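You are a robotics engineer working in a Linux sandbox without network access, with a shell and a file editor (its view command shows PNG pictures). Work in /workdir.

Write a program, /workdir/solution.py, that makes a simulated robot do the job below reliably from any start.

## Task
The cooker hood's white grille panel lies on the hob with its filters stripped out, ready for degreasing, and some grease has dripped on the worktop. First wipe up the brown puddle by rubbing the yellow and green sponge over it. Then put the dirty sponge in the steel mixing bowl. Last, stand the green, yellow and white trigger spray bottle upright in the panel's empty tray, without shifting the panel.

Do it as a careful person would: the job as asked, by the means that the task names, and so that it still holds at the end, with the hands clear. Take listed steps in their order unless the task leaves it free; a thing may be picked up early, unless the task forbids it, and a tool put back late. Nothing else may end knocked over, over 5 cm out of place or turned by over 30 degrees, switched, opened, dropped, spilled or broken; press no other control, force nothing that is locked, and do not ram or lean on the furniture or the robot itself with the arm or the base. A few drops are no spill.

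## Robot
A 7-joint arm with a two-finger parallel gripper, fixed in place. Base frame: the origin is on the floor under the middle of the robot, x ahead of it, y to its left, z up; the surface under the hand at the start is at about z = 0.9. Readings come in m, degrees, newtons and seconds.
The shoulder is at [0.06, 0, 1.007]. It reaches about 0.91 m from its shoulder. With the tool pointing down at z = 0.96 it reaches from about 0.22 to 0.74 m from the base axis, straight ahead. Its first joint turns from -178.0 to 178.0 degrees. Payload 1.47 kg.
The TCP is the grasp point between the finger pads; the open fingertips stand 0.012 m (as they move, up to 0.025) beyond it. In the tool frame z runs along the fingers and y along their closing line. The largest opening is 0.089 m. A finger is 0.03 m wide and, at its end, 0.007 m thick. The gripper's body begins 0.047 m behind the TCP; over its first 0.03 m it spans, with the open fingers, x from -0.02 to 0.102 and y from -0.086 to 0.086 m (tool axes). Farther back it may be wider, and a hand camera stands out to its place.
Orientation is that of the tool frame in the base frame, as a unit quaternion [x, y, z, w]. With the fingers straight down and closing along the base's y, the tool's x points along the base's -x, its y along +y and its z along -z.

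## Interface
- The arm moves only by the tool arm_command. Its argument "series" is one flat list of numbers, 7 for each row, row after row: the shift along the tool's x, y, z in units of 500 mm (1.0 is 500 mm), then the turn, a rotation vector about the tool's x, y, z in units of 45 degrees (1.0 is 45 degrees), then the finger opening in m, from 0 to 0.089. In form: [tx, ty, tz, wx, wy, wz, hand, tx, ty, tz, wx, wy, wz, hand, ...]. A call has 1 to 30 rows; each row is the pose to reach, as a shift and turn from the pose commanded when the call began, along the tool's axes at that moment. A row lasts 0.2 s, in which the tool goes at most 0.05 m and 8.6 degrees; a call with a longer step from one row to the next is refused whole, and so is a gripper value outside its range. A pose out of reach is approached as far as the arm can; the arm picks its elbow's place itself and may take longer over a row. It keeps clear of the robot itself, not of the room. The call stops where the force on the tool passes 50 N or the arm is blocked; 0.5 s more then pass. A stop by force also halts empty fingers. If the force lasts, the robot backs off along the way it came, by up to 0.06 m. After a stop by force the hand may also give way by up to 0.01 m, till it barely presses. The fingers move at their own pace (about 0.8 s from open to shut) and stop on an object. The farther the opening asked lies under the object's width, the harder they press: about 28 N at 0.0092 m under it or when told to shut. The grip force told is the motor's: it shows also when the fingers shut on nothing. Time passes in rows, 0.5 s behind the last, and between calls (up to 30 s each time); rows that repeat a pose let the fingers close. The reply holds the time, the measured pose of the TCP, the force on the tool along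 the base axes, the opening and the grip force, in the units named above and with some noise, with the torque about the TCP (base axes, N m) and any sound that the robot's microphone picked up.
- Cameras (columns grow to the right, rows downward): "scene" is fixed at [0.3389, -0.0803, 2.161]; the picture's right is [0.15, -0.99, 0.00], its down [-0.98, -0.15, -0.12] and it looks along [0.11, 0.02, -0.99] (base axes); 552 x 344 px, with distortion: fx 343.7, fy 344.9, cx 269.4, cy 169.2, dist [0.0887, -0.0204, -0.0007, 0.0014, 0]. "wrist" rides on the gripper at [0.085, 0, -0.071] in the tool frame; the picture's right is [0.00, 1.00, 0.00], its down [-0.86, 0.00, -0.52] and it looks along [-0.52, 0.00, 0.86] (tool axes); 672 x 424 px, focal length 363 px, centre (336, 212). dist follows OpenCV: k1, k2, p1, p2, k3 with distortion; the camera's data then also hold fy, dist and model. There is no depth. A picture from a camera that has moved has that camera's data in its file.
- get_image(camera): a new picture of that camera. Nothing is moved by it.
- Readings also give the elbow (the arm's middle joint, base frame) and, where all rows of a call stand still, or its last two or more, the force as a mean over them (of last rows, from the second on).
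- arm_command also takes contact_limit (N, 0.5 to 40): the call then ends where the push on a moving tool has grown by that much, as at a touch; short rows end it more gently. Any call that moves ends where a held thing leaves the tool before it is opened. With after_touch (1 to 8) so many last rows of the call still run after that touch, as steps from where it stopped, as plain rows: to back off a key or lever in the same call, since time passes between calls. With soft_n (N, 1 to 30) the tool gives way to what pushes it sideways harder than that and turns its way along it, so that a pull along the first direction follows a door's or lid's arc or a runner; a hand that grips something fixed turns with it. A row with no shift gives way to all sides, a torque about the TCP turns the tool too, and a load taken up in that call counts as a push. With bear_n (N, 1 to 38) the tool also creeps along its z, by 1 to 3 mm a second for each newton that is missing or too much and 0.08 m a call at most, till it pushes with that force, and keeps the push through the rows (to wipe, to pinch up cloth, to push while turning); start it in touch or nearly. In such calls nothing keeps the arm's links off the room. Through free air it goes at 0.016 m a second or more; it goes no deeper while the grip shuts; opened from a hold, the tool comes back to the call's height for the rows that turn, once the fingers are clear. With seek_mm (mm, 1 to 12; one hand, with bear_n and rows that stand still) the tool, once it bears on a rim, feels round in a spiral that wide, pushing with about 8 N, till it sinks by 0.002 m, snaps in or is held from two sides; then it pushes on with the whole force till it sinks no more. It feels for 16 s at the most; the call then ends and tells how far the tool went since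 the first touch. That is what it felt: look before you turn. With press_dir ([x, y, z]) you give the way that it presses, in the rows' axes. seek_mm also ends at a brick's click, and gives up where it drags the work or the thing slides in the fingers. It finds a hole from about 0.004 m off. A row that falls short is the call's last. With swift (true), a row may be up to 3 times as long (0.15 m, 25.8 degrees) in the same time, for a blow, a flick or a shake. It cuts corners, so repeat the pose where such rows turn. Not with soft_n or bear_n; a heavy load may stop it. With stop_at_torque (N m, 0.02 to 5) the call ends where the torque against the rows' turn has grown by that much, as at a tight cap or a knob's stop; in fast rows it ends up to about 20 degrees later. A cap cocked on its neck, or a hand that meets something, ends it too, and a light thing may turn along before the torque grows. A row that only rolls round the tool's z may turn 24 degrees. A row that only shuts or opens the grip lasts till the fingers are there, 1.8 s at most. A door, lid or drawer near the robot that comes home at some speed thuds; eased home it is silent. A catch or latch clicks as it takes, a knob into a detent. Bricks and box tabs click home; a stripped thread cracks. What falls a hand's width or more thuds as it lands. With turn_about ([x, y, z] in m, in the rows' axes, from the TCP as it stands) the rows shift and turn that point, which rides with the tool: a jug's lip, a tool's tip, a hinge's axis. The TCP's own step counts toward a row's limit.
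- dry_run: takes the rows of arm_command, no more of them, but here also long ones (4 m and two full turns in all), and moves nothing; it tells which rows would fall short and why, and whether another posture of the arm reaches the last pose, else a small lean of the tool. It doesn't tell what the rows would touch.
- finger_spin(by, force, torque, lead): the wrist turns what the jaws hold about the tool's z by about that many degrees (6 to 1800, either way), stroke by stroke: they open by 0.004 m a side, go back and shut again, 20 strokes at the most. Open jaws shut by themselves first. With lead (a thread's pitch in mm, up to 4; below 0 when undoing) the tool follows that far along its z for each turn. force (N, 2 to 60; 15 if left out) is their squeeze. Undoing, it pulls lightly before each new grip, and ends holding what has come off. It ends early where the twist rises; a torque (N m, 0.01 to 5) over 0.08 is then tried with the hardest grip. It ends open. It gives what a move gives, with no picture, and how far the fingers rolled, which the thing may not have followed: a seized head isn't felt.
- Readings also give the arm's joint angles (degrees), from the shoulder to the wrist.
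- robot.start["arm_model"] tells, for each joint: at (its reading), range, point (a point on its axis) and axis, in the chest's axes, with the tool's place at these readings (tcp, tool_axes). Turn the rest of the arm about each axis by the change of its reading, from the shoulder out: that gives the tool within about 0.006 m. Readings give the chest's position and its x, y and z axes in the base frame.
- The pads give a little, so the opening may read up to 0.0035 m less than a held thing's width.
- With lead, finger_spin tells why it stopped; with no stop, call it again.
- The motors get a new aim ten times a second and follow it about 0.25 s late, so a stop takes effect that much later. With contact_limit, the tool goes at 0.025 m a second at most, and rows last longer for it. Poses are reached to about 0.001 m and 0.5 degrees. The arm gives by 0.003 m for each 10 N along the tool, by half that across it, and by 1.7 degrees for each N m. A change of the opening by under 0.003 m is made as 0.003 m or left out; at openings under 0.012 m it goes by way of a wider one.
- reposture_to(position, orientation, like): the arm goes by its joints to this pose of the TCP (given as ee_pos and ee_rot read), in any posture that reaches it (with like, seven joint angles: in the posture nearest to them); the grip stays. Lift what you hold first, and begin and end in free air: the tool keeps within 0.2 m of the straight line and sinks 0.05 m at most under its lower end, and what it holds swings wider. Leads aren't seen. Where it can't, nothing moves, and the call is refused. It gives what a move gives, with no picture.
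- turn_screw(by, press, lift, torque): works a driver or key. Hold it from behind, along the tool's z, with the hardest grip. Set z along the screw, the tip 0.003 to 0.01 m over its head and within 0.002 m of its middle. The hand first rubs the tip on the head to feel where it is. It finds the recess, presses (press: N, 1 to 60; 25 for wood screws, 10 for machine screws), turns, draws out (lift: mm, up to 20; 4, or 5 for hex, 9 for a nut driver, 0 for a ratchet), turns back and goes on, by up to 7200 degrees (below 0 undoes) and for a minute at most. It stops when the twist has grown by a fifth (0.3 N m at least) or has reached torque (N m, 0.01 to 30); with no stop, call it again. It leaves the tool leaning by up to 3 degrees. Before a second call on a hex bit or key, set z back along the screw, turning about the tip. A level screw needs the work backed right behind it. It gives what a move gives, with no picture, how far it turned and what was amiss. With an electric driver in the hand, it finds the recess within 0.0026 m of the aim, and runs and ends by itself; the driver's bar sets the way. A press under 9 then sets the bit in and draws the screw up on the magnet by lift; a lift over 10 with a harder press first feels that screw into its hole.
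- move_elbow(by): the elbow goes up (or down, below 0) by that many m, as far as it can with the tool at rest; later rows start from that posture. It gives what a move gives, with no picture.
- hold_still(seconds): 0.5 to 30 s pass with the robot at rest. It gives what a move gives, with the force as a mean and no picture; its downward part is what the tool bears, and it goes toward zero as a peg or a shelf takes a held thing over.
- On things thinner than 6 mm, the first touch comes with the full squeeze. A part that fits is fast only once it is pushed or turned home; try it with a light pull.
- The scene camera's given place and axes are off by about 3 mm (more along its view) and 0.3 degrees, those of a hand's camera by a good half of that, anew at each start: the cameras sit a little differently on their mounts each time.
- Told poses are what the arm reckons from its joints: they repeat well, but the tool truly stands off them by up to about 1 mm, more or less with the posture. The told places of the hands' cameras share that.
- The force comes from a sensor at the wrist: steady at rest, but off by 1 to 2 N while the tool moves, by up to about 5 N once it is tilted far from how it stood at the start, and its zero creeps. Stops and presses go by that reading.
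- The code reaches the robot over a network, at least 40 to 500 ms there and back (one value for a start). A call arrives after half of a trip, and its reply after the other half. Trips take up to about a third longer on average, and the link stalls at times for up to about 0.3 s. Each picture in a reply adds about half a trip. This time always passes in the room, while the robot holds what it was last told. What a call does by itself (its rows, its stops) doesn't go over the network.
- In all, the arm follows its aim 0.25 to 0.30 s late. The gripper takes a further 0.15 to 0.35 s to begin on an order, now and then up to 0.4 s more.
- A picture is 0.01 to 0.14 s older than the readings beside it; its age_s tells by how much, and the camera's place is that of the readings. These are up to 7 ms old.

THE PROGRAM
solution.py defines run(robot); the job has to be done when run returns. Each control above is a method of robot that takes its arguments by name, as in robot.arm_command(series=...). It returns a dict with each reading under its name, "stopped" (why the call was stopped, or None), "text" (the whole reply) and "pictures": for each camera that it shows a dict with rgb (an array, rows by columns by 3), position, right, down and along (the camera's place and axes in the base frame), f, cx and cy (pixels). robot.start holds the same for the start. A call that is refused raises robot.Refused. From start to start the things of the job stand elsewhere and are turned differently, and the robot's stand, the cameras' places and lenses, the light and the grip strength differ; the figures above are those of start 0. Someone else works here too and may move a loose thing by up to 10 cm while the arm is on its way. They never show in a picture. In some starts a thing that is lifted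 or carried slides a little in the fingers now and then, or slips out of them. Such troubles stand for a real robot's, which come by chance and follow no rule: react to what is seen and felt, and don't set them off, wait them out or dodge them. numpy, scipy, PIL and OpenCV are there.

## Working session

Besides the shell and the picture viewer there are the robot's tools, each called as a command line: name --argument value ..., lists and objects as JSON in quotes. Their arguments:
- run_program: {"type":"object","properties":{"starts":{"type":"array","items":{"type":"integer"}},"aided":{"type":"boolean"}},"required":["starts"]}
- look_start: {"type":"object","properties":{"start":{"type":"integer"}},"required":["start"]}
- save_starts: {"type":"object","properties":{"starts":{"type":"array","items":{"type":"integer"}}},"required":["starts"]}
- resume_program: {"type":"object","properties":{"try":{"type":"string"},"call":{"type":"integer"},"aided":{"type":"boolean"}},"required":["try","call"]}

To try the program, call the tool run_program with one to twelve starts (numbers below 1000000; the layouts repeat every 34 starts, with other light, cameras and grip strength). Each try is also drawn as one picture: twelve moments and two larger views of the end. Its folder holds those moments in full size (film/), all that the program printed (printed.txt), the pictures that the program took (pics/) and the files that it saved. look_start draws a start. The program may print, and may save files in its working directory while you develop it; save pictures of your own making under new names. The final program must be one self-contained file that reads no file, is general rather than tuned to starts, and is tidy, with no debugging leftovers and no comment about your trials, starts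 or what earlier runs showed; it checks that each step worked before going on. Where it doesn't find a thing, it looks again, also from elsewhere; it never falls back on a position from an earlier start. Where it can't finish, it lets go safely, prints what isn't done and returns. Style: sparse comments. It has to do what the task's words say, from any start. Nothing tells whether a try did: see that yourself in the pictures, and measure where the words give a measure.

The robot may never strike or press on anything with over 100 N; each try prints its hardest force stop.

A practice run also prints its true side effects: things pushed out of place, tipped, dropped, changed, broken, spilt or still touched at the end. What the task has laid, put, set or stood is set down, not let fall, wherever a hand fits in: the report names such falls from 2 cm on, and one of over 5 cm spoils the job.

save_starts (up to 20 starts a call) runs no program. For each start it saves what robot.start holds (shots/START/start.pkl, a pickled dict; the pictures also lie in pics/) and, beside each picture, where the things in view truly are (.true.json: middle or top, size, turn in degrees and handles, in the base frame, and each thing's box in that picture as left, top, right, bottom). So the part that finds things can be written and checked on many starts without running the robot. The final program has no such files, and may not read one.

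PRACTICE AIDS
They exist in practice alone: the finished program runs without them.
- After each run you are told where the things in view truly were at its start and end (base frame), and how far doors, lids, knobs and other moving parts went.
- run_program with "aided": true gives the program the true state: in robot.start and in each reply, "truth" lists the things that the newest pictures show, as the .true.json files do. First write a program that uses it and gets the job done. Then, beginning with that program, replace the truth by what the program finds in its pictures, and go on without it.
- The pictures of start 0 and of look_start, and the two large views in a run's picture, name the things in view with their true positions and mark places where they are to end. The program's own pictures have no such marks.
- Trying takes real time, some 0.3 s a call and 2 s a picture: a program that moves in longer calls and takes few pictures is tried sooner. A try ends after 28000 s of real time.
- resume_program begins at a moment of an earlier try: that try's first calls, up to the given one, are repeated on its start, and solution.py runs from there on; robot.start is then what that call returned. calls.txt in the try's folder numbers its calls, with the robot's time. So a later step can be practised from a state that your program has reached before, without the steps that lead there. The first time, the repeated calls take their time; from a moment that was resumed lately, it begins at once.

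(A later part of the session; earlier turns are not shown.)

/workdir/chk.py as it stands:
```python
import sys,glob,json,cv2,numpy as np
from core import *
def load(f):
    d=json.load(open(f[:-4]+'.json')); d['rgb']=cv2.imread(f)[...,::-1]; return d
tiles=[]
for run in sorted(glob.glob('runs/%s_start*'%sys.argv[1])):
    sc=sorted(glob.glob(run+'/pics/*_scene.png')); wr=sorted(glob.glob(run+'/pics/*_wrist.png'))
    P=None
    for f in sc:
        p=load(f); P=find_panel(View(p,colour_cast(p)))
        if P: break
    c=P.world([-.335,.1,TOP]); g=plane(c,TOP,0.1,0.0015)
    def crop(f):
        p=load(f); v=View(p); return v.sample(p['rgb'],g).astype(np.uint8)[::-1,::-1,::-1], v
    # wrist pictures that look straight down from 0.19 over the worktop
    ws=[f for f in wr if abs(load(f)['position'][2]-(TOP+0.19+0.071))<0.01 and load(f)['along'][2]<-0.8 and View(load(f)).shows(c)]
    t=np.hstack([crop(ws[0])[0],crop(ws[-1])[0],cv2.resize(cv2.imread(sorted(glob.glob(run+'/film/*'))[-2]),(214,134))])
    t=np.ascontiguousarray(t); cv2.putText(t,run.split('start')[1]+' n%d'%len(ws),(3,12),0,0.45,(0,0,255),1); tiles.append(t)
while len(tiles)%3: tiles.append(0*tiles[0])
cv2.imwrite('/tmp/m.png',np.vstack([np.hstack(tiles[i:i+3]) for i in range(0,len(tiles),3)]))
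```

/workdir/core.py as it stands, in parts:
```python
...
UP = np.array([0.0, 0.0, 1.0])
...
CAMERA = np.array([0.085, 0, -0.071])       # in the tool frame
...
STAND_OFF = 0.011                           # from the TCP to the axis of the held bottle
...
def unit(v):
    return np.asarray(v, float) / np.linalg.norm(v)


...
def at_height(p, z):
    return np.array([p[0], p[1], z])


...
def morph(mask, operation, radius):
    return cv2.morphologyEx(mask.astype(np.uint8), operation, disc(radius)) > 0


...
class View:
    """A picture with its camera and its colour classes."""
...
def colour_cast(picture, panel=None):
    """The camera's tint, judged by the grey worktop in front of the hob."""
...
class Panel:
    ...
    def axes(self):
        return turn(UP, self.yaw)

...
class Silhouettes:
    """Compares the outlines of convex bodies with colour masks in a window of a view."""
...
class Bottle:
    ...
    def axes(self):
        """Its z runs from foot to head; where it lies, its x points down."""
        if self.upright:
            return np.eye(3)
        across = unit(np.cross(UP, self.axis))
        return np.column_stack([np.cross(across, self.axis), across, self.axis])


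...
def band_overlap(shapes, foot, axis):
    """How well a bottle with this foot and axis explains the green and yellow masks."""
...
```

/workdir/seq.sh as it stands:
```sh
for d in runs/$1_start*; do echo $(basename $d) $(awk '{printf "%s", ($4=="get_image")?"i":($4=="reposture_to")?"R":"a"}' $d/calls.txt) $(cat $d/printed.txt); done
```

View /tmp/m.png

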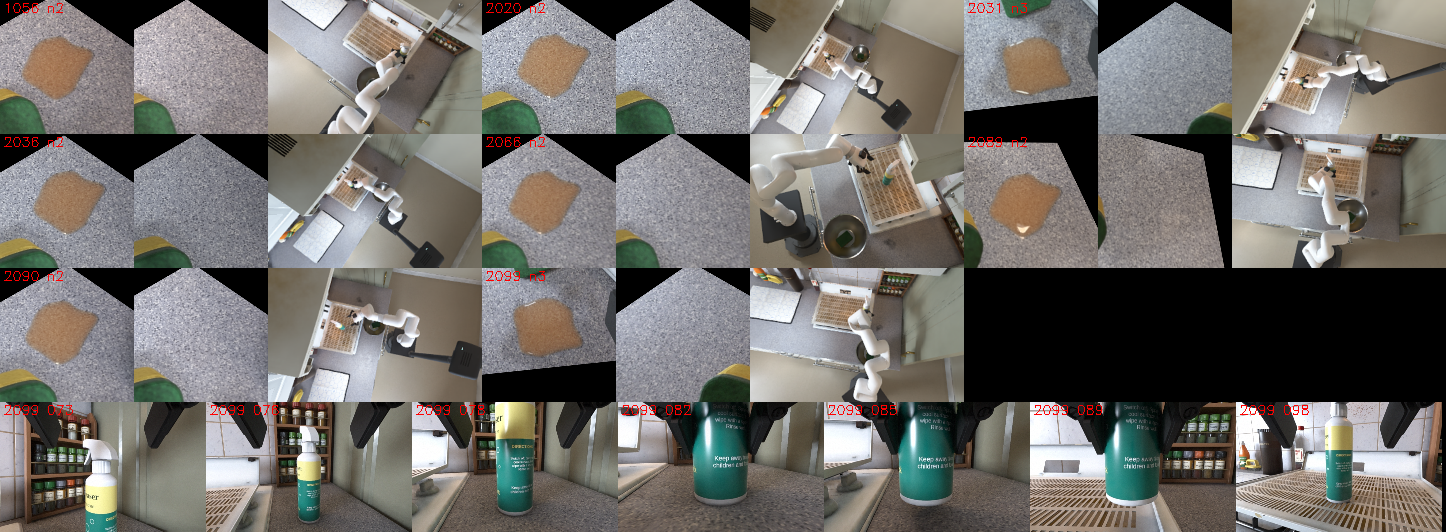

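run_program --starts '[3001,3004,3007,3010,3013,3016,3019,3022,3025,3028,3031,3034]'

```text
start 3001: the program ran to its end; ended at 121 s after 55 calls; force stops 0; side effects: none; picture: runs/044_start3001/film.png
truly, at the start (base frame, m): sponge middle [0.39, 0.278, 0.916]; steel mixing bowl middle [0.432, -0.27, 0.962], turned -172.0 degrees; degreaser spray bottle middle [0.804, -0.407, 1.019], turned 99.0 degrees; grille panel tray top [0.81, 0.0, 0.947], turned -90.0 degrees
truly, at the end (base frame, m): sponge middle [0.424, -0.268, 0.922]; steel mixing bowl middle [0.432, -0.27, 0.962], turned -172.0 degrees; degreaser spray bottle middle [0.817, 0.001, 1.067], turned 133.0 degrees; grille panel tray top [0.81, 0.0, 0.947], turned -90.0 degrees; spray trigger middle [0.833, -0.017, 1.153], turned to -0.0 degrees (shut 0.0, open 20.0); small burner cap middle [0.735, -0.078, 0.924], turned -90.0 degrees; large burner cap middle [0.735, 0.135, 0.924], turned -90.0 degrees; hood grille panel middle [0.832, 0.0, 0.998], turned -90.0 degrees; right pan support middle [0.848, -0.083, 0.925], turned -90.0 degrees; left pan support middle [0.85, 0.134, 0.925], turned -90.0 degrees; medium burner cap middle [0.96, -0.078, 0.924], turned -90.0 degrees; medium burner cap middle [0.96, 0.135, 0.924], turned -90.0 degrees; back left knob middle [0.821, -0.262, 0.92], turned to 0.0 degrees (shut 0.0, open 170.0); back right knob middle [0.899, -0.262, 0.92], turned to 0.0 degrees (shut 0.0, open 170.0); right slide bolt middle [1.039, 0.244, 1.038], slid to 0.0 (shut 0.0, open 0.012); left slide bolt middle [1.039, -0.244, 1.038], slid to -0.0 (shut 0.0, open 0.012)
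truly, parts that move: oven mode dial turns from 0 (shut) to 270 (open) degrees: 0 at the start, 0 to 0 on the way, 0 at the end; top drawer unit drawer slides from 0 (shut) to 475 (open) mm: 0 at the start, 0 to 0 on the way, 0 at the end; oven temperature dial turns from 0 (shut) to 260 (open) degrees: 0 at the start, 0 to 0 on the way, 0 at the end; kitchen door turns from 0 (shut) to 90 (open) degrees: 90 at the start, 90 to 90 on the way, 90 at the end; spray trigger turns from 0 (shut) to 20 (open) degrees: -0 at the start, -0 to -0 on the way, -0 at the end; back right knob turns from 0 (shut) to 170 (open) degrees: 0 at the start, 0 to 0 on the way, 0 at the end; left slide bolt slides from 0 (shut) to 12 (open) mm: 0 at the start, 0 to 0 on the way, -0 at the end; back left knob turns from 0 (shut) to 170 (open) degrees: 0 at the start, 0 to 0 on the way, 0 at the end

start 3004: the program ran to its end; ended at 126 s after 64 calls; force stops 0; side effects: none; picture: runs/044_start3004/film.png
truly, at the start (base frame, m): sponge middle [0.53, 0.683, 0.916]; steel mixing bowl middle [0.44, 0.078, 0.962], turned 162.0 degrees; degreaser spray bottle middle [0.825, -0.317, 1.019], turned 89.0 degrees; grille panel tray top [0.81, 0.25, 0.947], turned -90.0 degrees
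truly, at the end (base frame, m): sponge middle [0.429, 0.078, 0.923]; steel mixing bowl middle [0.44, 0.078, 0.962], turned 162.0 degrees; degreaser spray bottle middle [0.806, 0.244, 1.067], turned 126.0 degrees; grille panel tray top [0.81, 0.25, 0.947], turned -90.0 degrees; spray trigger middle [0.82, 0.225, 1.153], turned to -0.0 degrees (shut 0.0, open 20.0); small burner cap middle [0.735, 0.172, 0.924], turned -90.0 degrees; large burner cap middle [0.735, 0.385, 0.924], turned -90.0 degrees; hood grille panel middle [0.832, 0.25, 0.998], turned -90.0 degrees; right pan support middle [0.849, 0.167, 0.925], turned -90.0 degrees; left pan support middle [0.85, 0.384, 0.925], turned -90.0 degrees; medium burner cap middle [0.96, 0.172, 0.924], turned -90.0 degrees; back left knob middle [0.821, -0.012, 0.92], turned to 0.0 degrees (shut 0.0, open 170.0); medium burner cap middle [0.96, 0.385, 0.924], turned -90.0 degrees; back right knob middle [0.899, -0.012, 0.92], turned to 0.0 degrees (shut 0.0, open 170.0); right slide bolt middle [1.039, 0.494, 1.038], slid to 0.0 (shut 0.0, open 0.012); left slide bolt middle [1.039, 0.006, 1.038], slid to 0.0 (shut 0.0, open 0.012)
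truly, parts that move: top drawer unit drawer slides from 0 (shut) to 475 (open) mm: 0 at the start, 0 to 0 on the way, 0 at the end; oven mode dial turns from 0 (shut) to 270 (open) degrees: 0 at the start, 0 to 0 on the way, 0 at the end; second drawer unit drawer slides from 0 (shut) to 475 (open) mm: 0 at the start, 0 to 0 on the way, 0 at the end; oven temperature dial turns from 0 (shut) to 260 (open) degrees: 0 at the start, 0 to 0 on the way, 0 at the end; kitchen door turns from 0 (shut) to 90 (open) degrees: 90 at the start, 90 to 90 on the way, 90 at the end; spray trigger turns from 0 (shut) to 20 (open) degrees: -0 at the start, -0 to -0 on the way, -0 at the end; left slide bolt slides from 0 (shut) to 12 (open) mm: 0 at the start, 0 to 0 on the way, 0 at the end; back right knob turns from 0 (shut) to 170 (open) degrees: 0 at the start, 0 to 0 on the way, 0 at the end

start 3007: the program ran to its end; ended at 107 s after 53 calls; force stops 0; side effects: none; picture: runs/044_start3007/film.png
truly, at the start (base frame, m): sponge middle [0.492, 0.346, 0.916]; steel mixing bowl middle [0.405, -0.21, 0.962], turned -86.0 degrees; degreaser spray bottle middle [0.532, -0.575, 1.019], turned 155.0 degrees; grille panel tray top [0.76, 0.0, 0.947], turned -90.0 degrees
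truly, at the end (base frame, m): sponge middle [0.39, -0.222, 0.927]; steel mixing bowl middle [0.405, -0.21, 0.962], turned -86.0 degrees; degreaser spray bottle middle [0.769, 0.001, 1.067], turned -132.0 degrees; grille panel tray top [0.76, 0.0, 0.947], turned -90.0 degrees; spray trigger middle [0.785, 0.019, 1.153], turned to -0.0 degrees (shut 0.0, open 20.0); small burner cap middle [0.685, -0.078, 0.924], turned -90.0 degrees; hood grille panel middle [0.782, 0.0, 0.998], turned -90.0 degrees; left pan support middle [0.8, 0.135, 0.925], turned -90.0 degrees; right pan support middle [0.799, -0.083, 0.925], turned -90.0 degrees; medium burner cap middle [0.91, 0.135, 0.924], turned -90.0 degrees; medium burner cap middle [0.91, -0.078, 0.924], turned -90.0 degrees; front right knob middle [0.693, -0.262, 0.92], turned to 0.0 degrees (shut 0.0, open 170.0); back left knob middle [0.771, -0.262, 0.92], turned to 0.0 degrees (shut 0.0, open 170.0); back right knob middle [0.849, -0.262, 0.92], turned to 0.0 degrees (shut 0.0, open 170.0)
truly, parts that move: top drawer unit drawer slides from 0 (shut) to 475 (open) mm: 0 at the start, 0 to 0 on the way, 0 at the end; oven mode dial turns from 0 (shut) to 270 (open) degrees: 0 at the start, 0 to 0 on the way, 0 at the end; second drawer unit drawer slides from 0 (shut) to 475 (open) mm: 0 at the start, 0 to 0 on the way, 0 at the end; oven temperature dial turns from 0 (shut) to 260 (open) degrees: 0 at the start, 0 to 0 on the way, 0 at the end; kitchen door turns from 0 (shut) to 90 (open) degrees: 90 at the start, 90 to 90 on the way, 90 at the end; spray trigger turns from 0 (shut) to 20 (open) degrees: -0 at the start, -0 to -0 on the way, -0 at the end; front right knob turns from 0 (shut) to 170 (open) degrees: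 0 at the start, 0 to 0 on the way, 0 at the end; back left knob turns from 0 (shut) to 170 (open) degrees: 0 at the start, 0 to 0 on the way, 0 at the end

start 3010: the program ran to its end; ended at 98 s after 53 calls; force stops 0; side effects: none; picture: runs/044_start3010/film.png
truly, at the start (base frame, m): sponge middle [0.319, 0.229, 0.916]; steel mixing bowl middle [0.401, -0.155, 0.962], turned 3.0 degrees; degreaser spray bottle middle [0.615, -0.571, 1.019], turned -158.0 degrees; grille panel tray top [0.76, -0.05, 0.947], turned -90.0 degrees
truly, at the end (base frame, m): sponge middle [0.393, -0.153, 0.921]; steel mixing bowl middle [0.401, -0.155, 0.962], turned 3.0 degrees; degreaser spray bottle middle [0.767, -0.042, 1.067], turned -135.0 degrees; grille panel tray top [0.76, -0.05, 0.947], turned -90.0 degrees; spray trigger middle [0.784, -0.025, 1.153], turned to -0.0 degrees (shut 0.0, open 20.0); large burner cap middle [0.685, 0.085, 0.924], turned -90.0 degrees; small burner cap middle [0.685, -0.128, 0.924], turned -90.0 degrees; hood grille panel middle [0.782, -0.05, 0.998], turned -90.0 degrees; left pan support middle [0.8, 0.084, 0.925], turned -90.0 degrees; right pan support middle [0.798, -0.133, 0.925], turned -90.0 degrees; medium burner cap middle [0.91, 0.085, 0.924], turned -90.0 degrees; medium burner cap middle [0.91, -0.128, 0.924], turned -90.0 degrees; front right knob middle [0.693, -0.312, 0.92], turned to 0.0 degrees (shut 0.0, open 170.0); back left knob middle [0.771, -0.312, 0.92], turned to 0.0 degrees (shut 0.0, open 170.0); right slide bolt middle [0.989, 0.194, 1.038], slid to 0.0 (shut 0.0, open 0.012)
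truly, parts that move: oven mode dial turns from 0 (shut) to 270 (open) degrees: 0 at the start, 0 to 0 on the way, 0 at the end; top drawer unit drawer slides from 0 (shut) to 475 (open) mm: 0 at the start, 0 to 0 on the way, 0 at the end; oven temperature dial turns from 0 (shut) to 260 (open) degrees: 0 at the start, 0 to 0 on the way, 0 at the end; oven door turns from 0 (shut) to 88 (open) degrees: -0 at the start, -0 to -0 on the way, -0 at the end; kitchen door turns from 0 (shut) to 90 (open) degrees: 90 at the start, 90 to 90 on the way, 90 at the end; spray trigger turns from 0 (shut) to 20 (open) degrees: -0 at the start, -0 to -0 on the way, -0 at the end; front right knob turns from 0 (shut) to 170 (open) degrees: 0 at the start, 0 to 0 on the way, 0 at the end; back left knob turns from 0 (shut) to 170 (open) degrees: 0 at the start, 0 to 0 on the way, 0 at the end

start 3013: the program ran to its end; ended at 101 s after 53 calls; force stops 0; side effects: none; picture: runs/044_start3013/film.png
truly, at the start (base frame, m): sponge middle [0.456, 0.398, 0.916]; steel mixing bowl middle [0.443, -0.169, 0.962], turned 165.0 degrees; degreaser spray bottle middle [0.705, -0.384, 1.019], turned -165.0 degrees; grille panel tray top [0.81, 0.05, 0.947], turned -90.0 degrees
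truly, at the end (base frame, m): sponge middle [0.419, -0.165, 0.929]; steel mixing bowl middle [0.443, -0.169, 0.962], turned 165.0 degrees; degreaser spray bottle middle [0.808, 0.051, 1.067], turned -149.0 degrees; grille panel tray top [0.81, 0.05, 0.947], turned -90.0 degrees; small burner cap middle [0.735, -0.028, 0.924], turned -90.0 degrees; hood grille panel middle [0.832, 0.05, 0.998], turned -90.0 degrees; right pan support middle [0.848, -0.033, 0.925], turned -90.0 degrees; large burner cap middle [0.735, 0.185, 0.924], turned -90.0 degrees; left pan support middle [0.85, 0.184, 0.925], turned -90.0 degrees; medium burner cap middle [0.96, -0.028, 0.924], turned -90.0 degrees; medium burner cap middle [0.96, 0.185, 0.924], turned -90.0 degrees; left slide bolt middle [1.039, -0.194, 1.038], slid to 0.0 (shut 0.0, open 0.012)
truly, parts that move: oven mode dial turns from 0 (shut) to 270 (open) degrees: 0 at the start, 0 to 0 on the way, 0 at the end; top drawer unit drawer slides from 0 (shut) to 475 (open) mm: 0 at the start, 0 to 0 on the way, 0 at the end; second drawer unit drawer slides from 0 (shut) to 475 (open) mm: 0 at the start, 0 to 0 on the way, 0 at the end; oven temperature dial turns from 0 (shut) to 260 (open) degrees: 0 at the start, 0 to 0 on the way, 0 at the end; oven door turns from 0 (shut) to 88 (open) degrees: -0 at the start, -0 to -0 on the way, -0 at the end; kitchen door turns from 0 (shut) to 90 (open) degrees: 90 at the start, 90 to 90 on the way, 90 at the end; front left knob turns from 0 (shut) to 170 (open) degrees: 0 at the start, 0 to 0 on the way, 0 at the end; front right knob turns from 0 (shut) to 170 (open) degrees: 0 at the start, 0 to 0 on the way, 0 at the end

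start 3016: the program ran to its end; ended at 117 s after 53 calls; force stops 0; side effects: none; picture: runs/044_start3016/film.png
truly, at the start (base frame, m): sponge middle [0.51, 0.377, 0.916]; steel mixing bowl middle [0.377, -0.282, 0.962], turned -173.0 degrees; degreaser spray bottle middle [0.584, -0.473, 1.019], turned 83.0 degrees; grille panel tray top [0.76, 0.0, 0.947], turned -90.0 degrees
truly, at the end (base frame, m): sponge middle [0.367, -0.285, 0.922]; steel mixing bowl middle [0.377, -0.282, 0.962], turned -173.0 degrees; degreaser spray bottle middle [0.762, -0.004, 1.067], turned 154.0 degrees; grille panel tray top [0.76, 0.0, 0.947], turned -90.0 degrees; large burner cap middle [0.685, 0.135, 0.924], turned -90.0 degrees; small burner cap middle [0.685, -0.078, 0.924], turned -90.0 degrees; hood grille panel middle [0.782, 0.0, 0.998], turned -90.0 degrees; left pan support middle [0.8, 0.134, 0.925], turned -90.0 degrees; right pan support middle [0.798, -0.083, 0.925], turned -90.0 degrees; medium burner cap middle [0.91, 0.135, 0.924], turned -90.0 degrees; front right knob middle [0.693, -0.262, 0.92], turned to 0.0 degrees (shut 0.0, open 170.0); back left knob middle [0.771, -0.262, 0.92], turned to 0.0 degrees (shut 0.0, open 170.0)
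truly, parts that move: oven mode dial turns from 0 (shut) to 270 (open) degrees: 0 at the start, 0 to 0 on the way, 0 at the end; oven temperature dial turns from 0 (shut) to 260 (open) degrees: 0 at the start, 0 to 0 on the way, 0 at the end; kitchen door turns from 0 (shut) to 90 (open) degrees: 90 at the start, 90 to 90 on the way, 90 at the end; front right knob turns from 0 (shut) to 170 (open) degrees: 0 at the start, 0 to 0 on the way, 0 at the end; front left knob turns from 0 (shut) to 170 (open) degrees: 0 at the start, 0 to 0 on the way, 0 at the end; back left knob turns from 0 (shut) to 170 (open) degrees: 0 at the start, 0 to 0 on the way, 0 at the end; back right knob turns from 0 (shut) to 170 (open) degrees: 0 at the start, 0 to 0 on the way, 0 at the end

start 3019: the program ran to its end; ended at 152 s after 73 calls; force stops 0; side effects: none; picture: runs/044_start3019/film.png
truly, at the start (base frame, m): sponge middle [0.434, 0.315, 0.916]; steel mixing bowl middle [0.402, -0.378, 0.962], turned 169.0 degrees; degreaser spray bottle middle [0.759, -0.419, 1.019], turned 19.0 degrees; grille panel tray top [0.76, 0.0, 0.947], turned -90.0 degrees
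truly, at the end (base frame, m): sponge middle [0.393, -0.377, 0.922]; steel mixing bowl middle [0.402, -0.378, 0.962], turned 169.0 degrees; degreaser spray bottle middle [0.759, -0.004, 1.067], turned 59.0 degrees; grille panel tray top [0.76, 0.0, 0.947], turned -90.0 degrees; spray trigger middle [0.747, -0.025, 1.153], turned to -0.0 degrees (shut 0.0, open 20.0); hood grille panel middle [0.782, 0.0, 0.998], turned -90.0 degrees; large burner cap middle [0.685, 0.135, 0.924], turned -90.0 degrees; right pan support middle [0.798, -0.083, 0.925], turned -90.0 degrees; left pan support middle [0.8, 0.134, 0.925], turned -90.0 degrees; medium burner cap middle [0.91, -0.078, 0.924], turned -90.0 degrees; medium burner cap middle [0.91, 0.135, 0.924], turned -90.0 degrees; back right knob middle [0.849, -0.262, 0.92], turned to 0.0 degrees (shut 0.0, open 170.0); right slide bolt middle [0.989, 0.244, 1.038], slid to 0.0 (shut 0.0, open 0.012); left slide bolt middle [0.989, -0.244, 1.038], slid to -0.0 (shut 0.0, open 0.012)
truly, parts that move: oven mode dial turns from 0 (shut) to 270 (open) degrees: 0 at the start, 0 to 0 on the way, 0 at the end; top drawer unit drawer slides from 0 (shut) to 475 (open) mm: 0 at the start, 0 to 0 on the way, 0 at the end; second drawer unit drawer slides from 0 (shut) to 475 (open) mm: 0 at the start, 0 to 0 on the way, 0 at the end; oven temperature dial turns from 0 (shut) to 260 (open) degrees: 0 at the start, 0 to 0 on the way, 0 at the end; kitchen door turns from 0 (shut) to 90 (open) degrees: 90 at the start, 90 to 90 on the way, 90 at the end; spray trigger turns from 0 (shut) to 20 (open) degrees: -0 at the start, -0 to -0 on the way, -0 at the end; back right knob turns from 0 (shut) to 170 (open) degrees: 0 at the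 start, 0 to 0 on the way, 0 at the end; left slide bolt slides from 0 (shut) to 12 (open) mm: 0 at the start, 0 to 0 on the way, -0 at the end

start 3022: the program ran to its end; ended at 96 s after 53 calls; force stops 0; side effects: none; picture: runs/044_start3022/film.png
truly, at the start (base frame, m): sponge middle [0.405, 0.415, 0.916]; steel mixing bowl middle [0.385, -0.143, 0.962], turned -10.0 degrees; degreaser spray bottle middle [0.755, -0.385, 1.019], turned 170.0 degrees; grille panel tray top [0.76, 0.0, 0.947], turned -90.0 degrees; large burner cap middle [0.685, 0.135, 0.924], turned -90.0 degrees; small burner cap middle [0.685, -0.078, 0.924], turned -90.0 degrees; oven mode dial middle [0.247, 0.142, 0.806], turned to 0.0 degrees (shut 0.0, open 270.0)
truly, at the end (base frame, m): sponge middle [0.377, -0.142, 0.922]; steel mixing bowl middle [0.385, -0.143, 0.962], turned -10.0 degrees; degreaser spray bottle middle [0.77, -0.002, 1.067], turned 178.0 degrees; grille panel tray top [0.76, 0.0, 0.947], turned -90.0 degrees; hood grille panel middle [0.782, 0.0, 0.998], turned -90.0 degrees; right pan support middle [0.798, -0.083, 0.925], turned -90.0 degrees; large burner cap middle [0.685, 0.135, 0.924], turned -90.0 degrees; left pan support middle [0.8, 0.134, 0.925], turned -90.0 degrees; medium burner cap middle [0.91, -0.078, 0.924], turned -90.0 degrees; medium burner cap middle [0.91, 0.135, 0.924], turned -90.0 degrees; left slide bolt middle [0.989, -0.244, 1.038], slid to -0.0 (shut 0.0, open 0.012)
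truly, parts that move: oven mode dial turns from 0 (shut) to 270 (open) degrees: 0 at the start, 0 to 0 on the way, 0 at the end; top drawer unit drawer slides from 0 (shut) to 475 (open) mm: 0 at the start, 0 to 0 on the way, 0 at the end; second drawer unit drawer slides from 0 (shut) to 475 (open) mm: 0 at the start, 0 to 0 on the way, 0 at the end; oven temperature dial turns from 0 (shut) to 260 (open) degrees: 0 at the start, 0 to 0 on the way, 0 at the end; oven door turns from 0 (shut) to 88 (open) degrees: -0 at the start, -0 to -0 on the way, -0 at the end; kitchen door turns from 0 (shut) to 90 (open) degrees: 90 at the start, 90 to 90 on the way, 90 at the end; front left knob turns from 0 (shut) to 170 (open) degrees: 0 at the start, 0 to 0 on the way, 0 at the end; front right knob turns from 0 (shut) to 170 (open) degrees: 0 at the start, 0 to 0 on the way, 0 at the end

start 3025: the program ran to its end; ended at 113 s after 53 calls; force stops 0; side effects: none; picture: runs/044_start3025/film.png
truly, at the start (base frame, m): sponge middle [0.506, 0.277, 0.916]; steel mixing bowl middle [0.433, -0.419, 0.962], turned 163.0 degrees; degreaser spray bottle middle [0.771, -0.407, 1.019], turned 77.0 degrees; grille panel tray top [0.81, -0.05, 0.947], turned -90.0 degrees
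truly, at the end (base frame, m): sponge middle [0.41, -0.419, 0.928]; steel mixing bowl middle [0.433, -0.419, 0.962], turned 163.0 degrees; degreaser spray bottle middle [0.808, -0.055, 1.067], turned 118.0 degrees; grille panel tray top [0.81, -0.05, 0.947], turned -90.0 degrees; spray trigger middle [0.82, -0.076, 1.153], turned to -0.0 degrees (shut 0.0, open 20.0); large burner cap middle [0.735, 0.085, 0.924], turned -90.0 degrees; small burner cap middle [0.735, -0.128, 0.924], turned -90.0 degrees; hood grille panel middle [0.832, -0.05, 0.998], turned -90.0 degrees; left pan support middle [0.85, 0.084, 0.925], turned -90.0 degrees; right pan support middle [0.848, -0.133, 0.925], turned -90.0 degrees; medium burner cap middle [0.96, 0.085, 0.924], turned -90.0 degrees; medium burner cap middle [0.96, -0.128, 0.924], turned -90.0 degrees; front left knob middle [0.665, -0.312, 0.92], turned to 0.0 degrees (shut 0.0, open 170.0); front right knob middle [0.743, -0.312, 0.92], turned to 0.0 degrees (shut 0.0, open 170.0); back left knob middle [0.821, -0.312, 0.92], turned to 0.0 degrees (shut 0.0, open 170.0); right slide bolt middle [1.039, 0.194, 1.038], slid to 0.0 (shut 0.0, open 0.012)
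truly, parts that move: top drawer unit drawer slides from 0 (shut) to 475 (open) mm: 0 at the start, 0 to 0 on the way, 0 at the end; oven mode dial turns from 0 (shut) to 270 (open) degrees: 0 at the start, 0 to 0 on the way, 0 at the end; second drawer unit drawer slides from 0 (shut) to 475 (open) mm: 0 at the start, 0 to 0 on the way, 0 at the end; oven temperature dial turns from 0 (shut) to 260 (open) degrees: 0 at the start, 0 to 0 on the way, 0 at the end; front left knob turns from 0 (shut) to 170 (open) degrees: 0 at the start, 0 to 0 on the way, 0 at the end; front right knob turns from 0 (shut) to 170 (open) degrees: 0 at the start, 0 to 0 on the way, 0 at the end; back left knob turns from 0 (shut) to 170 (open) degrees: 0 at the start, 0 to 0 on the way, 0 at the end; kitchen door turns from 0 (shut) to 90 (open) degrees: 90 at the start, 90 to 90 on the way, 90 at the end

start 3028: the program ran to its end; ended at 148 s after 64 calls; force stops 0; side effects: none; picture: runs/044_start3028/film.png
truly, at the start (base frame, m): sponge middle [0.495, 0.661, 0.916]; steel mixing bowl middle [0.46, 0.07, 0.962], turned -90.0 degrees; degreaser spray bottle middle [0.749, -0.302, 1.019], turned -78.0 degrees; grille panel tray top [0.81, 0.25, 0.947], turned -90.0 degrees; oven mode dial middle [0.297, 0.392, 0.806], turned to 0.0 degrees (shut 0.0, open 270.0)
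truly, at the end (base frame, m): steel mixing bowl middle [0.46, 0.07, 0.962], turned -90.0 degrees; degreaser spray bottle middle [0.804, 0.262, 1.067], turned -36.0 degrees; grille panel tray top [0.81, 0.25, 0.947], turned -90.0 degrees; spray trigger middle [0.784, 0.277, 1.153], turned to -0.0 degrees (shut 0.0, open 20.0); large burner cap middle [0.735, 0.385, 0.924], turned -90.0 degrees; hood grille panel middle [0.832, 0.25, 0.998], turned -90.0 degrees; right pan support middle [0.849, 0.167, 0.925], turned -90.0 degrees; left pan support middle [0.85, 0.384, 0.925], turned -90.0 degrees; medium burner cap middle [0.96, 0.172, 0.924], turned -90.0 degrees; medium burner cap middle [0.96, 0.385, 0.924], turned -90.0 degrees; back right knob middle [0.899, -0.012, 0.92], turned to 0.0 degrees (shut 0.0, open 170.0); right slide bolt middle [1.039, 0.494, 1.038], slid to -0.0 (shut 0.0, open 0.012); left slide bolt middle [1.039, 0.006, 1.038], slid to 0.0 (shut 0.0, open 0.012)
truly, parts that move: oven mode dial turns from 0 (shut) to 270 (open) degrees: 0 at the start, 0 to 0 on the way, 0 at the end; top drawer unit drawer slides from 0 (shut) to 475 (open) mm: 0 at the start, 0 to 0 on the way, 0 at the end; oven temperature dial turns from 0 (shut) to 260 (open) degrees: 0 at the start, 0 to 0 on the way, 0 at the end; kitchen door turns from 0 (shut) to 90 (open) degrees: 90 at the start, 90 to 90 on the way, 90 at the end; spray trigger turns from 0 (shut) to 20 (open) degrees: -0 at the start, -0 to -0 on the way, -0 at the end; back left knob turns from 0 (shut) to 170 (open) degrees: 0 at the start, 0 to 0 on the way, 0 at the end; back right knob turns from 0 (shut) to 170 (open) degrees: 0 at the start, 0 to 0 on the way, 0 at the end; left slide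 bolt slides from 0 (shut) to 12 (open) mm: 0 at the start, 0 to 0 on the way, 0 at the end

start 3031: the program ran to its end; ended at 111 s after 56 calls; force stops 0; side effects: none; picture: runs/044_start3031/film.png
truly, at the start (base frame, m): sponge middle [0.363, 0.389, 0.916]; steel mixing bowl middle [0.452, -0.278, 0.962], turned 173.0 degrees; degreaser spray bottle middle [0.599, -0.486, 1.019], turned 103.0 degrees; grille panel tray top [0.81, 0.0, 0.947], turned -90.0 degrees
truly, at the end (base frame, m): sponge middle [0.443, -0.276, 0.922]; steel mixing bowl middle [0.452, -0.278, 0.962], turned 173.0 degrees; degreaser spray bottle middle [0.825, -0.003, 1.067], turned 174.0 degrees; grille panel tray top [0.81, 0.0, 0.947], turned -90.0 degrees; spray trigger middle [0.849, -0.005, 1.153], turned to -0.0 degrees (shut 0.0, open 20.0); hood grille panel middle [0.832, 0.0, 0.998], turned -90.0 degrees; small burner cap middle [0.735, -0.078, 0.924], turned -90.0 degrees; left pan support middle [0.85, 0.134, 0.925], turned -90.0 degrees; right pan support middle [0.848, -0.083, 0.925], turned -90.0 degrees; medium burner cap middle [0.96, 0.135, 0.924], turned -90.0 degrees; front right knob middle [0.743, -0.262, 0.92], turned to 0.0 degrees (shut 0.0, open 170.0); back left knob middle [0.821, -0.262, 0.92], turned to 0.0 degrees (shut 0.0, open 170.0); back right knob middle [0.899, -0.262, 0.92], turned to 0.0 degrees (shut 0.0, open 170.0)
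truly, parts that move: oven mode dial turns from 0 (shut) to 270 (open) degrees: 0 at the start, 0 to 0 on the way, 0 at the end; top drawer unit drawer slides from 0 (shut) to 475 (open) mm: 0 at the start, 0 to 0 on the way, 0 at the end; oven temperature dial turns from 0 (shut) to 260 (open) degrees: 0 at the start, 0 to 0 on the way, 0 at the end; front left knob turns from 0 (shut) to 170 (open) degrees: 0 at the start, 0 to 0 on the way, 0 at the end; front right knob turns from 0 (shut) to 170 (open) degrees: 0 at the start, 0 to 0 on the way, 0 at the end; back left knob turns from 0 (shut) to 170 (open) degrees: 0 at the start, 0 to 0 on the way, 0 at the end; back right knob turns from 0 (shut) to 170 (open) degrees: 0 at the start, 0 to 0 on the way, 0 at the end; kitchen door turns from 0 (shut) to 90 (open) degrees: 90 at the start, 90 to 90 on the way, 90 at the end

start 3034: the program ran to its end; ended at 106 s after 55 calls; force stops 0; side effects: none; picture: runs/044_start3034/film.png
truly, at the start (base frame, m): sponge middle [0.332, 0.402, 0.916]; steel mixing bowl middle [0.389, -0.321, 0.962], turned 0.0 degrees; degreaser spray bottle middle [0.602, -0.423, 1.019], turned 138.0 degrees; grille panel tray top [0.76, 0.0, 0.947], turned -90.0 degrees; fan speed slider middle [0.621, 0.0, 1.627], slid to 0.0 (shut 0.0, open 0.045); hood light switch middle [0.621, 0.026, 1.627], slid to 0.02 (shut 0.0, open 0.02); small burner cap middle [0.685, -0.078, 0.924], turned -90.0 degrees
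truly, at the end (base frame, m): sponge middle [0.373, -0.328, 0.926]; steel mixing bowl middle [0.389, -0.321, 0.962], turned 0.0 degrees; degreaser spray bottle middle [0.771, -0.011, 1.067], turned -156.0 degrees; grille panel tray top [0.76, 0.0, 0.947], turned -90.0 degrees; spray trigger middle [0.793, -0.001, 1.153], turned to -0.0 degrees (shut 0.0, open 20.0); hood grille panel middle [0.782, 0.0, 0.998], turned -90.0 degrees; small burner cap middle [0.685, -0.078, 0.924], turned -90.0 degrees; left pan support middle [0.8, 0.134, 0.925], turned -90.0 degrees; right pan support middle [0.798, -0.083, 0.925], turned -90.0 degrees; medium burner cap middle [0.91, 0.135, 0.924], turned -90.0 degrees; medium burner cap middle [0.91, -0.078, 0.924], turned -90.0 degrees; front right knob middle [0.693, -0.262, 0.92], turned to 0.0 degrees (shut 0.0, open 170.0); back left knob middle [0.771, -0.262, 0.92], turned to 0.0 degrees (shut 0.0, open 170.0); back right knob middle [0.849, -0.262, 0.92], turned to 0.0 degrees (shut 0.0, open 170.0)
truly, parts that move: fan speed slider slides from 0 (shut) to 45 (open) mm: 0 at the start, 0 to 0 on the way, 0 at the end; hood light switch slides from 0 (shut) to 20 (open) mm: 20 at the start, 20 to 20 on the way, 20 at the end; oven mode dial turns from 0 (shut) to 270 (open) degrees: 0 at the start, 0 to 0 on the way, 0 at the end; top drawer unit drawer slides from 0 (shut) to 475 (open) mm: 0 at the start, 0 to 0 on the way, 0 at the end; oven temperature dial turns from 0 (shut) to 260 (open) degrees: 0 at the start, 0 to 0 on the way, 0 at the end; kitchen door turns from 0 (shut) to 90 (open) degrees: 90 at the start, 90 to 90 on the way, 90 at the end; spray trigger turns from 0 (shut) to 20 (open) degrees: -0 at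 the start, -0 to -0 on the way, -0 at the end; front right knob turns from 0 (shut) to 170 (open) degrees: 0 at the start, 0 to 0 on the way, 0 at the end
```

```bash
cd /workdir && bash seq.sh 044; python3 - 044 < chk.py; python3 - <<'E'
import glob,json,cv2,numpy as np
from core import *
def load(f):
    d=json.load(open(f[:-4]+'.json')); d['rgb']=cv2.imread(f)[...,::-1]; return d
camax=np.array([[0,1,0],[-.857,0,-.515],[-.515,0,.857]])
for run in sorted(glob.glob('runs/04[34]_start*')):
    fs=sorted(glob.glob(run+'/pics/*_wrist.png')); cast=colour_cast(load(fs[0])); hs=[]
    for f in fs[4:]:
        v=View(load(f),cast); R=v.axes.T@camax; p=v.eye-R@CAMERA
        if abs(R[2,2])>0.8: continue
        m=(morph(v.greenish,cv2.MORPH_CLOSE,8),v.yellow)
        sh=Silhouettes(v,m,np.ones_like(v.yellow),0); base=p+STAND_OFF*unit(at_height(R[:,2],0))
        H=np.arange(.04,.2,.003); o=[band_overlap(sh,base-h*UP,UP) for h in H]
        if max(o)>0.36 and (m[0]|m[1]).mean()>0.12: hs.append(int(H[np.argmax(o)]*1000))
    print(run[5:],hs)
m=cv2.imread('/tmp/m.png')
def row(fs):
    out=[]
    for f in fs:
        i=cv2.resize(cv2.imread(f),(144,91)); i=(i[::-1,::-1] if 'wrist' in f else i).copy(); cv2.putText(i,f.split('/')[1][-4:]+' '+f.split('/')[-1][:3],(3,12),0,0.4,(0,0,255),1); out.append(i)
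    r=np.hstack(out); return np.pad(r,((0,0),(0,m.shape[1]-r.shape[1]),(0,0)))
a=sorted(glob.glob('runs/044_start3019/pics/*_wrist.png')); b=sorted(glob.glob('runs/044_start3028/pics/*_wrist.png'))
cv2.imwrite('/tmp/m.png',np.vstack([m,row(a[5:15]),row(a[15:]+b[7:8]+sorted(glob.glob('runs/044_start3028/film/*'))[-4:])]))
E
```

```text
044_start3001 iiaiaaaaaaiiRaaaaaaaaiiiaiaaaiiiiaiaiaaiaaiaaiaaaaaaaii
044_start3004 iiaiaaaaaiiaiaiaaaaaaiiaaaaaaaaaiiiaiaaaiiiiRiaiaaiaaiaaiaaaaaii
044_start3007 iiaiaaaaaaiiaaaaaaaaaiiiaiaaaiiiiRiaiaaiaaiaaiaaaaaii
044_start3010 iiaiaaaaaaiiaaaaaaaaaiiiaiaaaiiiiRiaiaaiaaiaaiaaaaaii
044_start3013 iiaiaaaaaaiiaaaaaaaaaiiiaiaaaiiiiaiaiaaiaaiaaiaaaaaii
044_start3016 iiRiaaaaaaiiaaaaaaaaaiiiaiaaaiiiiaiaiaaiaaiaaiaaaaaii
044_start3019 iiaiaiaaaaaaiiaaaaaaaaaaiiiaiaaaiiiiaiaiaaiaaiaaaaiiaRiaiaaiaaiaaiaaaaaii
044_start3022 iiaiaaaaaaiiaaaaaaaaaiiiaiaaaiiiiRiaiaaiaaiaaiaaaaaii
044_start3025 iiaiaaaaaaiiaaaaaaaaaiiiaiaaaiiiiaiaiaaiaaiaaiaaaaaii
044_start3028 iiaiaaaaaiiaiaiaaaaaaiiaaaaaaaaaiiiaiaaaiiiiaiaiaaiaaiaaiaaaaaii
044_start3031 iiaiaaaaaaiiaaaaaaaaaaiiiaiaaaiiiiaiaiaiaaiaaiaaiaaaaaii
044_start3034 iiaiaaaaaaiiaaaaaaaaaiiiaiaaaiiiiRiaiaaiaaiaaiaaaaaaaii
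043_start1056 [121, 70, 70, 70]
043_start2020 [124]
043_start2031 [121, 67, 103, 103]
043_start2036 [124, 73, 73, 73]
043_start2066 [142, 103, 103, 103]
043_start2089 [115, 70, 70, 70]
043_start2090 [124, 73, 73, 73]
043_start2099 [124, 70, 70, 115, 70, 70, 70]
044_start3001 [130, 88, 115, 112]
044_start3004 [121, 67, 67, 67]
044_start3007 [118, 73, 73, 73]
044_start3010 [121, 67, 67, 67]
044_start3013 [115, 73, 73, 73]
044_start3016 [115, 70, 70, 70]
044_start3019 [115, 121]
044_start3022 [121, 70, 70, 70]
044_start3025 [139, 103, 103, 103]
044_start3028 [124, 70, 70, 70]
044_start3031 [118, 118, 118]
044_start3034 [151, 115, 148, 148]
```

View /tmp/m.png

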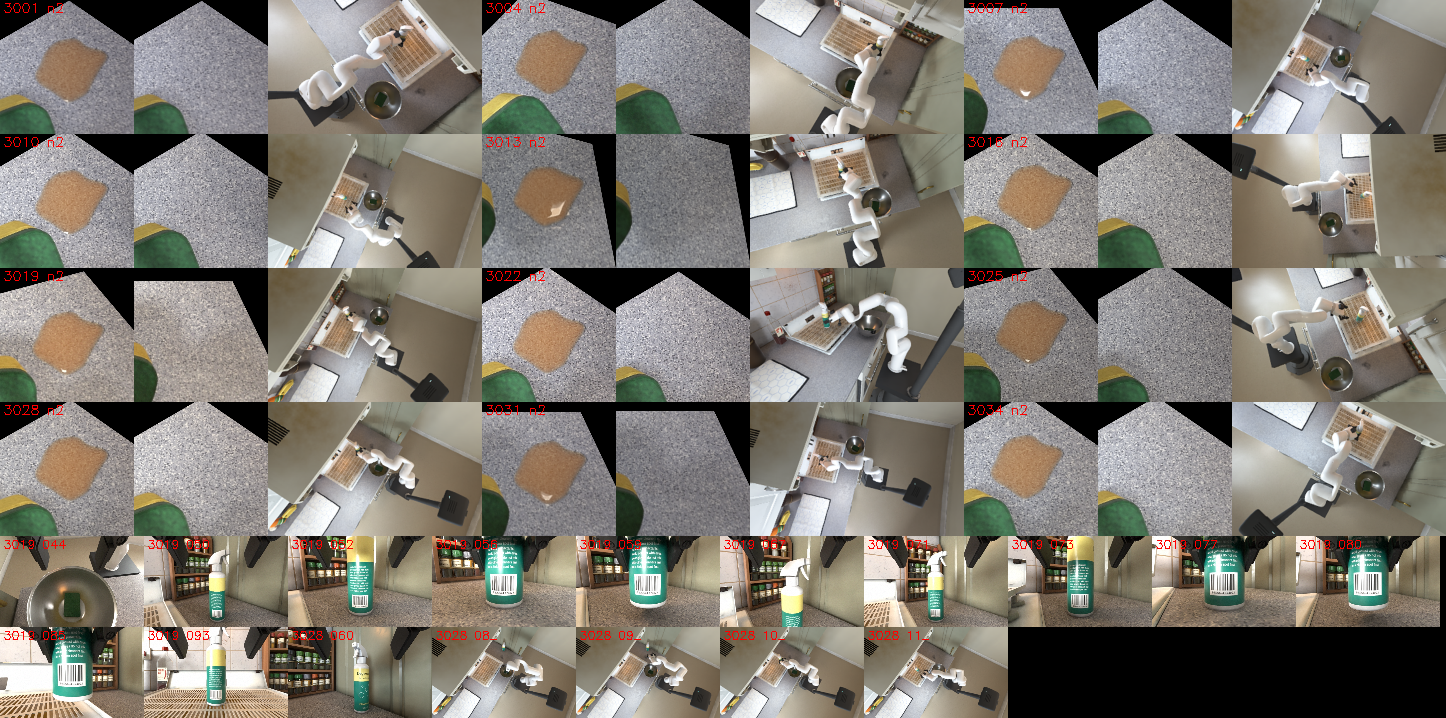

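```bash
cd /workdir && md5sum solution.py && ls runs/044_start3028 runs/044_start3028/pics | head -60 && cat runs/044_start3028/printed.txt | tail -20
python3 - <<'E'
import glob
from PIL import Image
fs=sorted(glob.glob('/workdir/runs/044_start3028/pics/*_wrist.png'))
print(len(fs))
sel=fs[4:10]
W,H=560,353
im=Image.new('RGB',(W*3,H*2))
for i,f in enumerate(sel):
    im.paste(Image.open(f).convert('RGB').resize((W,H)),((i%3)*W,(i//3)*H))
    print(f)
im.save('/tmp/chk3028.png')
E
```

```text
6c6f13407795d15b7a6870e707e858bb  solution.py
runs/044_start3028:
calls.txt
film
film.png
pics
printed.txt
solution.py

runs/044_start3028/pics:
000_scene.json
000_scene.png
000_wrist.json
000_wrist.png
001_scene.json
001_scene.png
002_scene.json
002_scene.png
004_wrist.json
004_wrist.png
013_scene.json
013_scene.png
014_scene.json
014_scene.png
016_wrist.json
016_wrist.png
019_wrist.json
019_wrist.png
028_scene.json
028_scene.png
029_wrist.json
029_wrist.png
045_scene.json
045_scene.png
046_wrist.json
046_wrist.png
047_scene.json
047_scene.png
049_scene.json
049_scene.png
054_wrist.json
054_wrist.png
055_scene.json
055_scene.png
056_scene.json
056_scene.png
057_scene.json
057_scene.png
060_wrist.json
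060_wrist.png
062_wrist.json
062_wrist.png
066_wrist.json
066_wrist.png
070_wrist.json
070_wrist.png
074_wrist.json
074_wrist.png
081_scene.json
081_scene.png
082_wrist.json
13
/workdir/runs/044_start3028/pics/029_wrist.png
/workdir/runs/044_start3028/pics/046_wrist.png
/workdir/runs/044_start3028/pics/054_wrist.png
/workdir/runs/044_start3028/pics/060_wrist.png
/workdir/runs/044_start3028/pics/062_wrist.png
/workdir/runs/044_start3028/pics/066_wrist.png
```

View /tmp/chk3028.png

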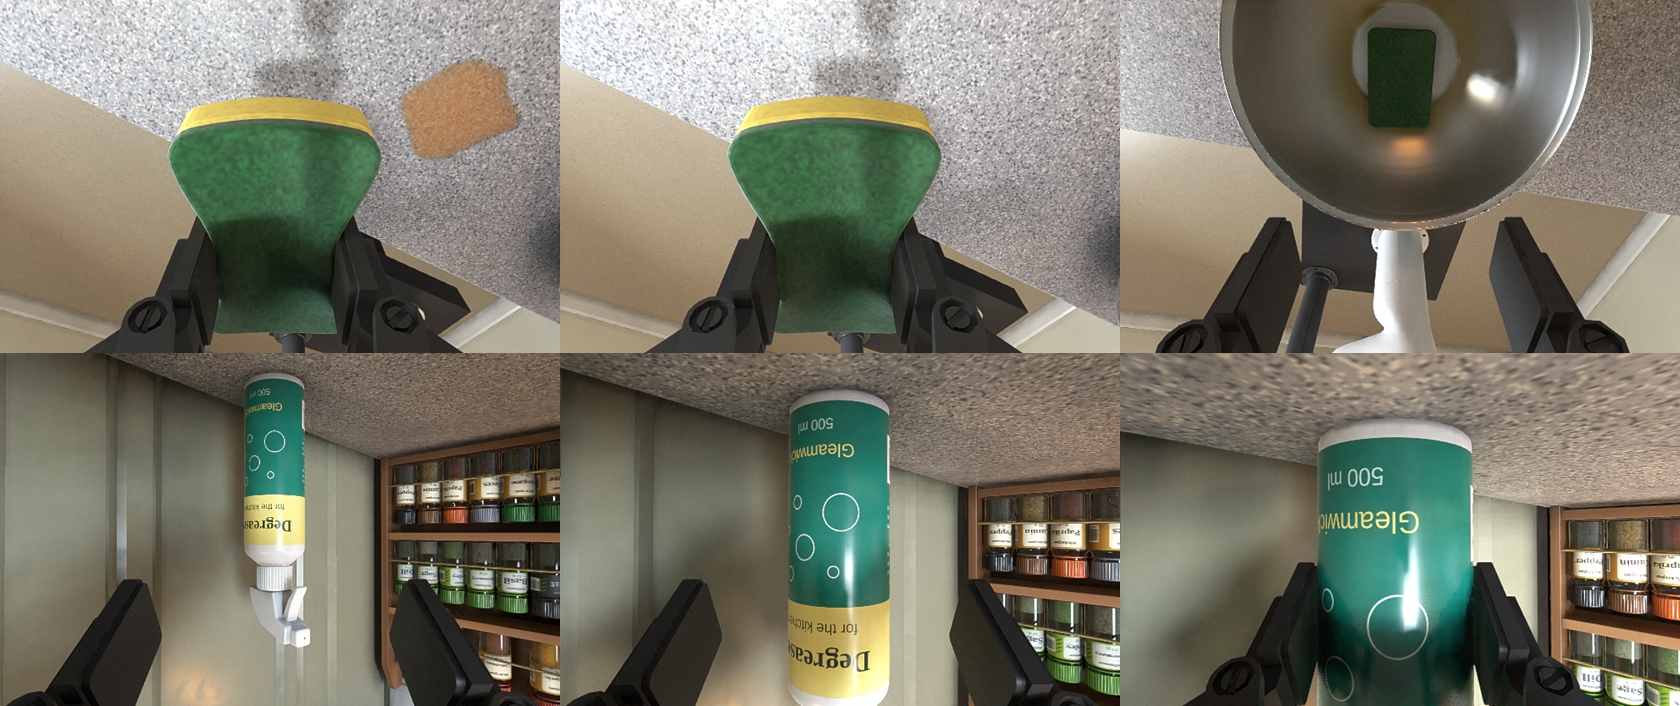

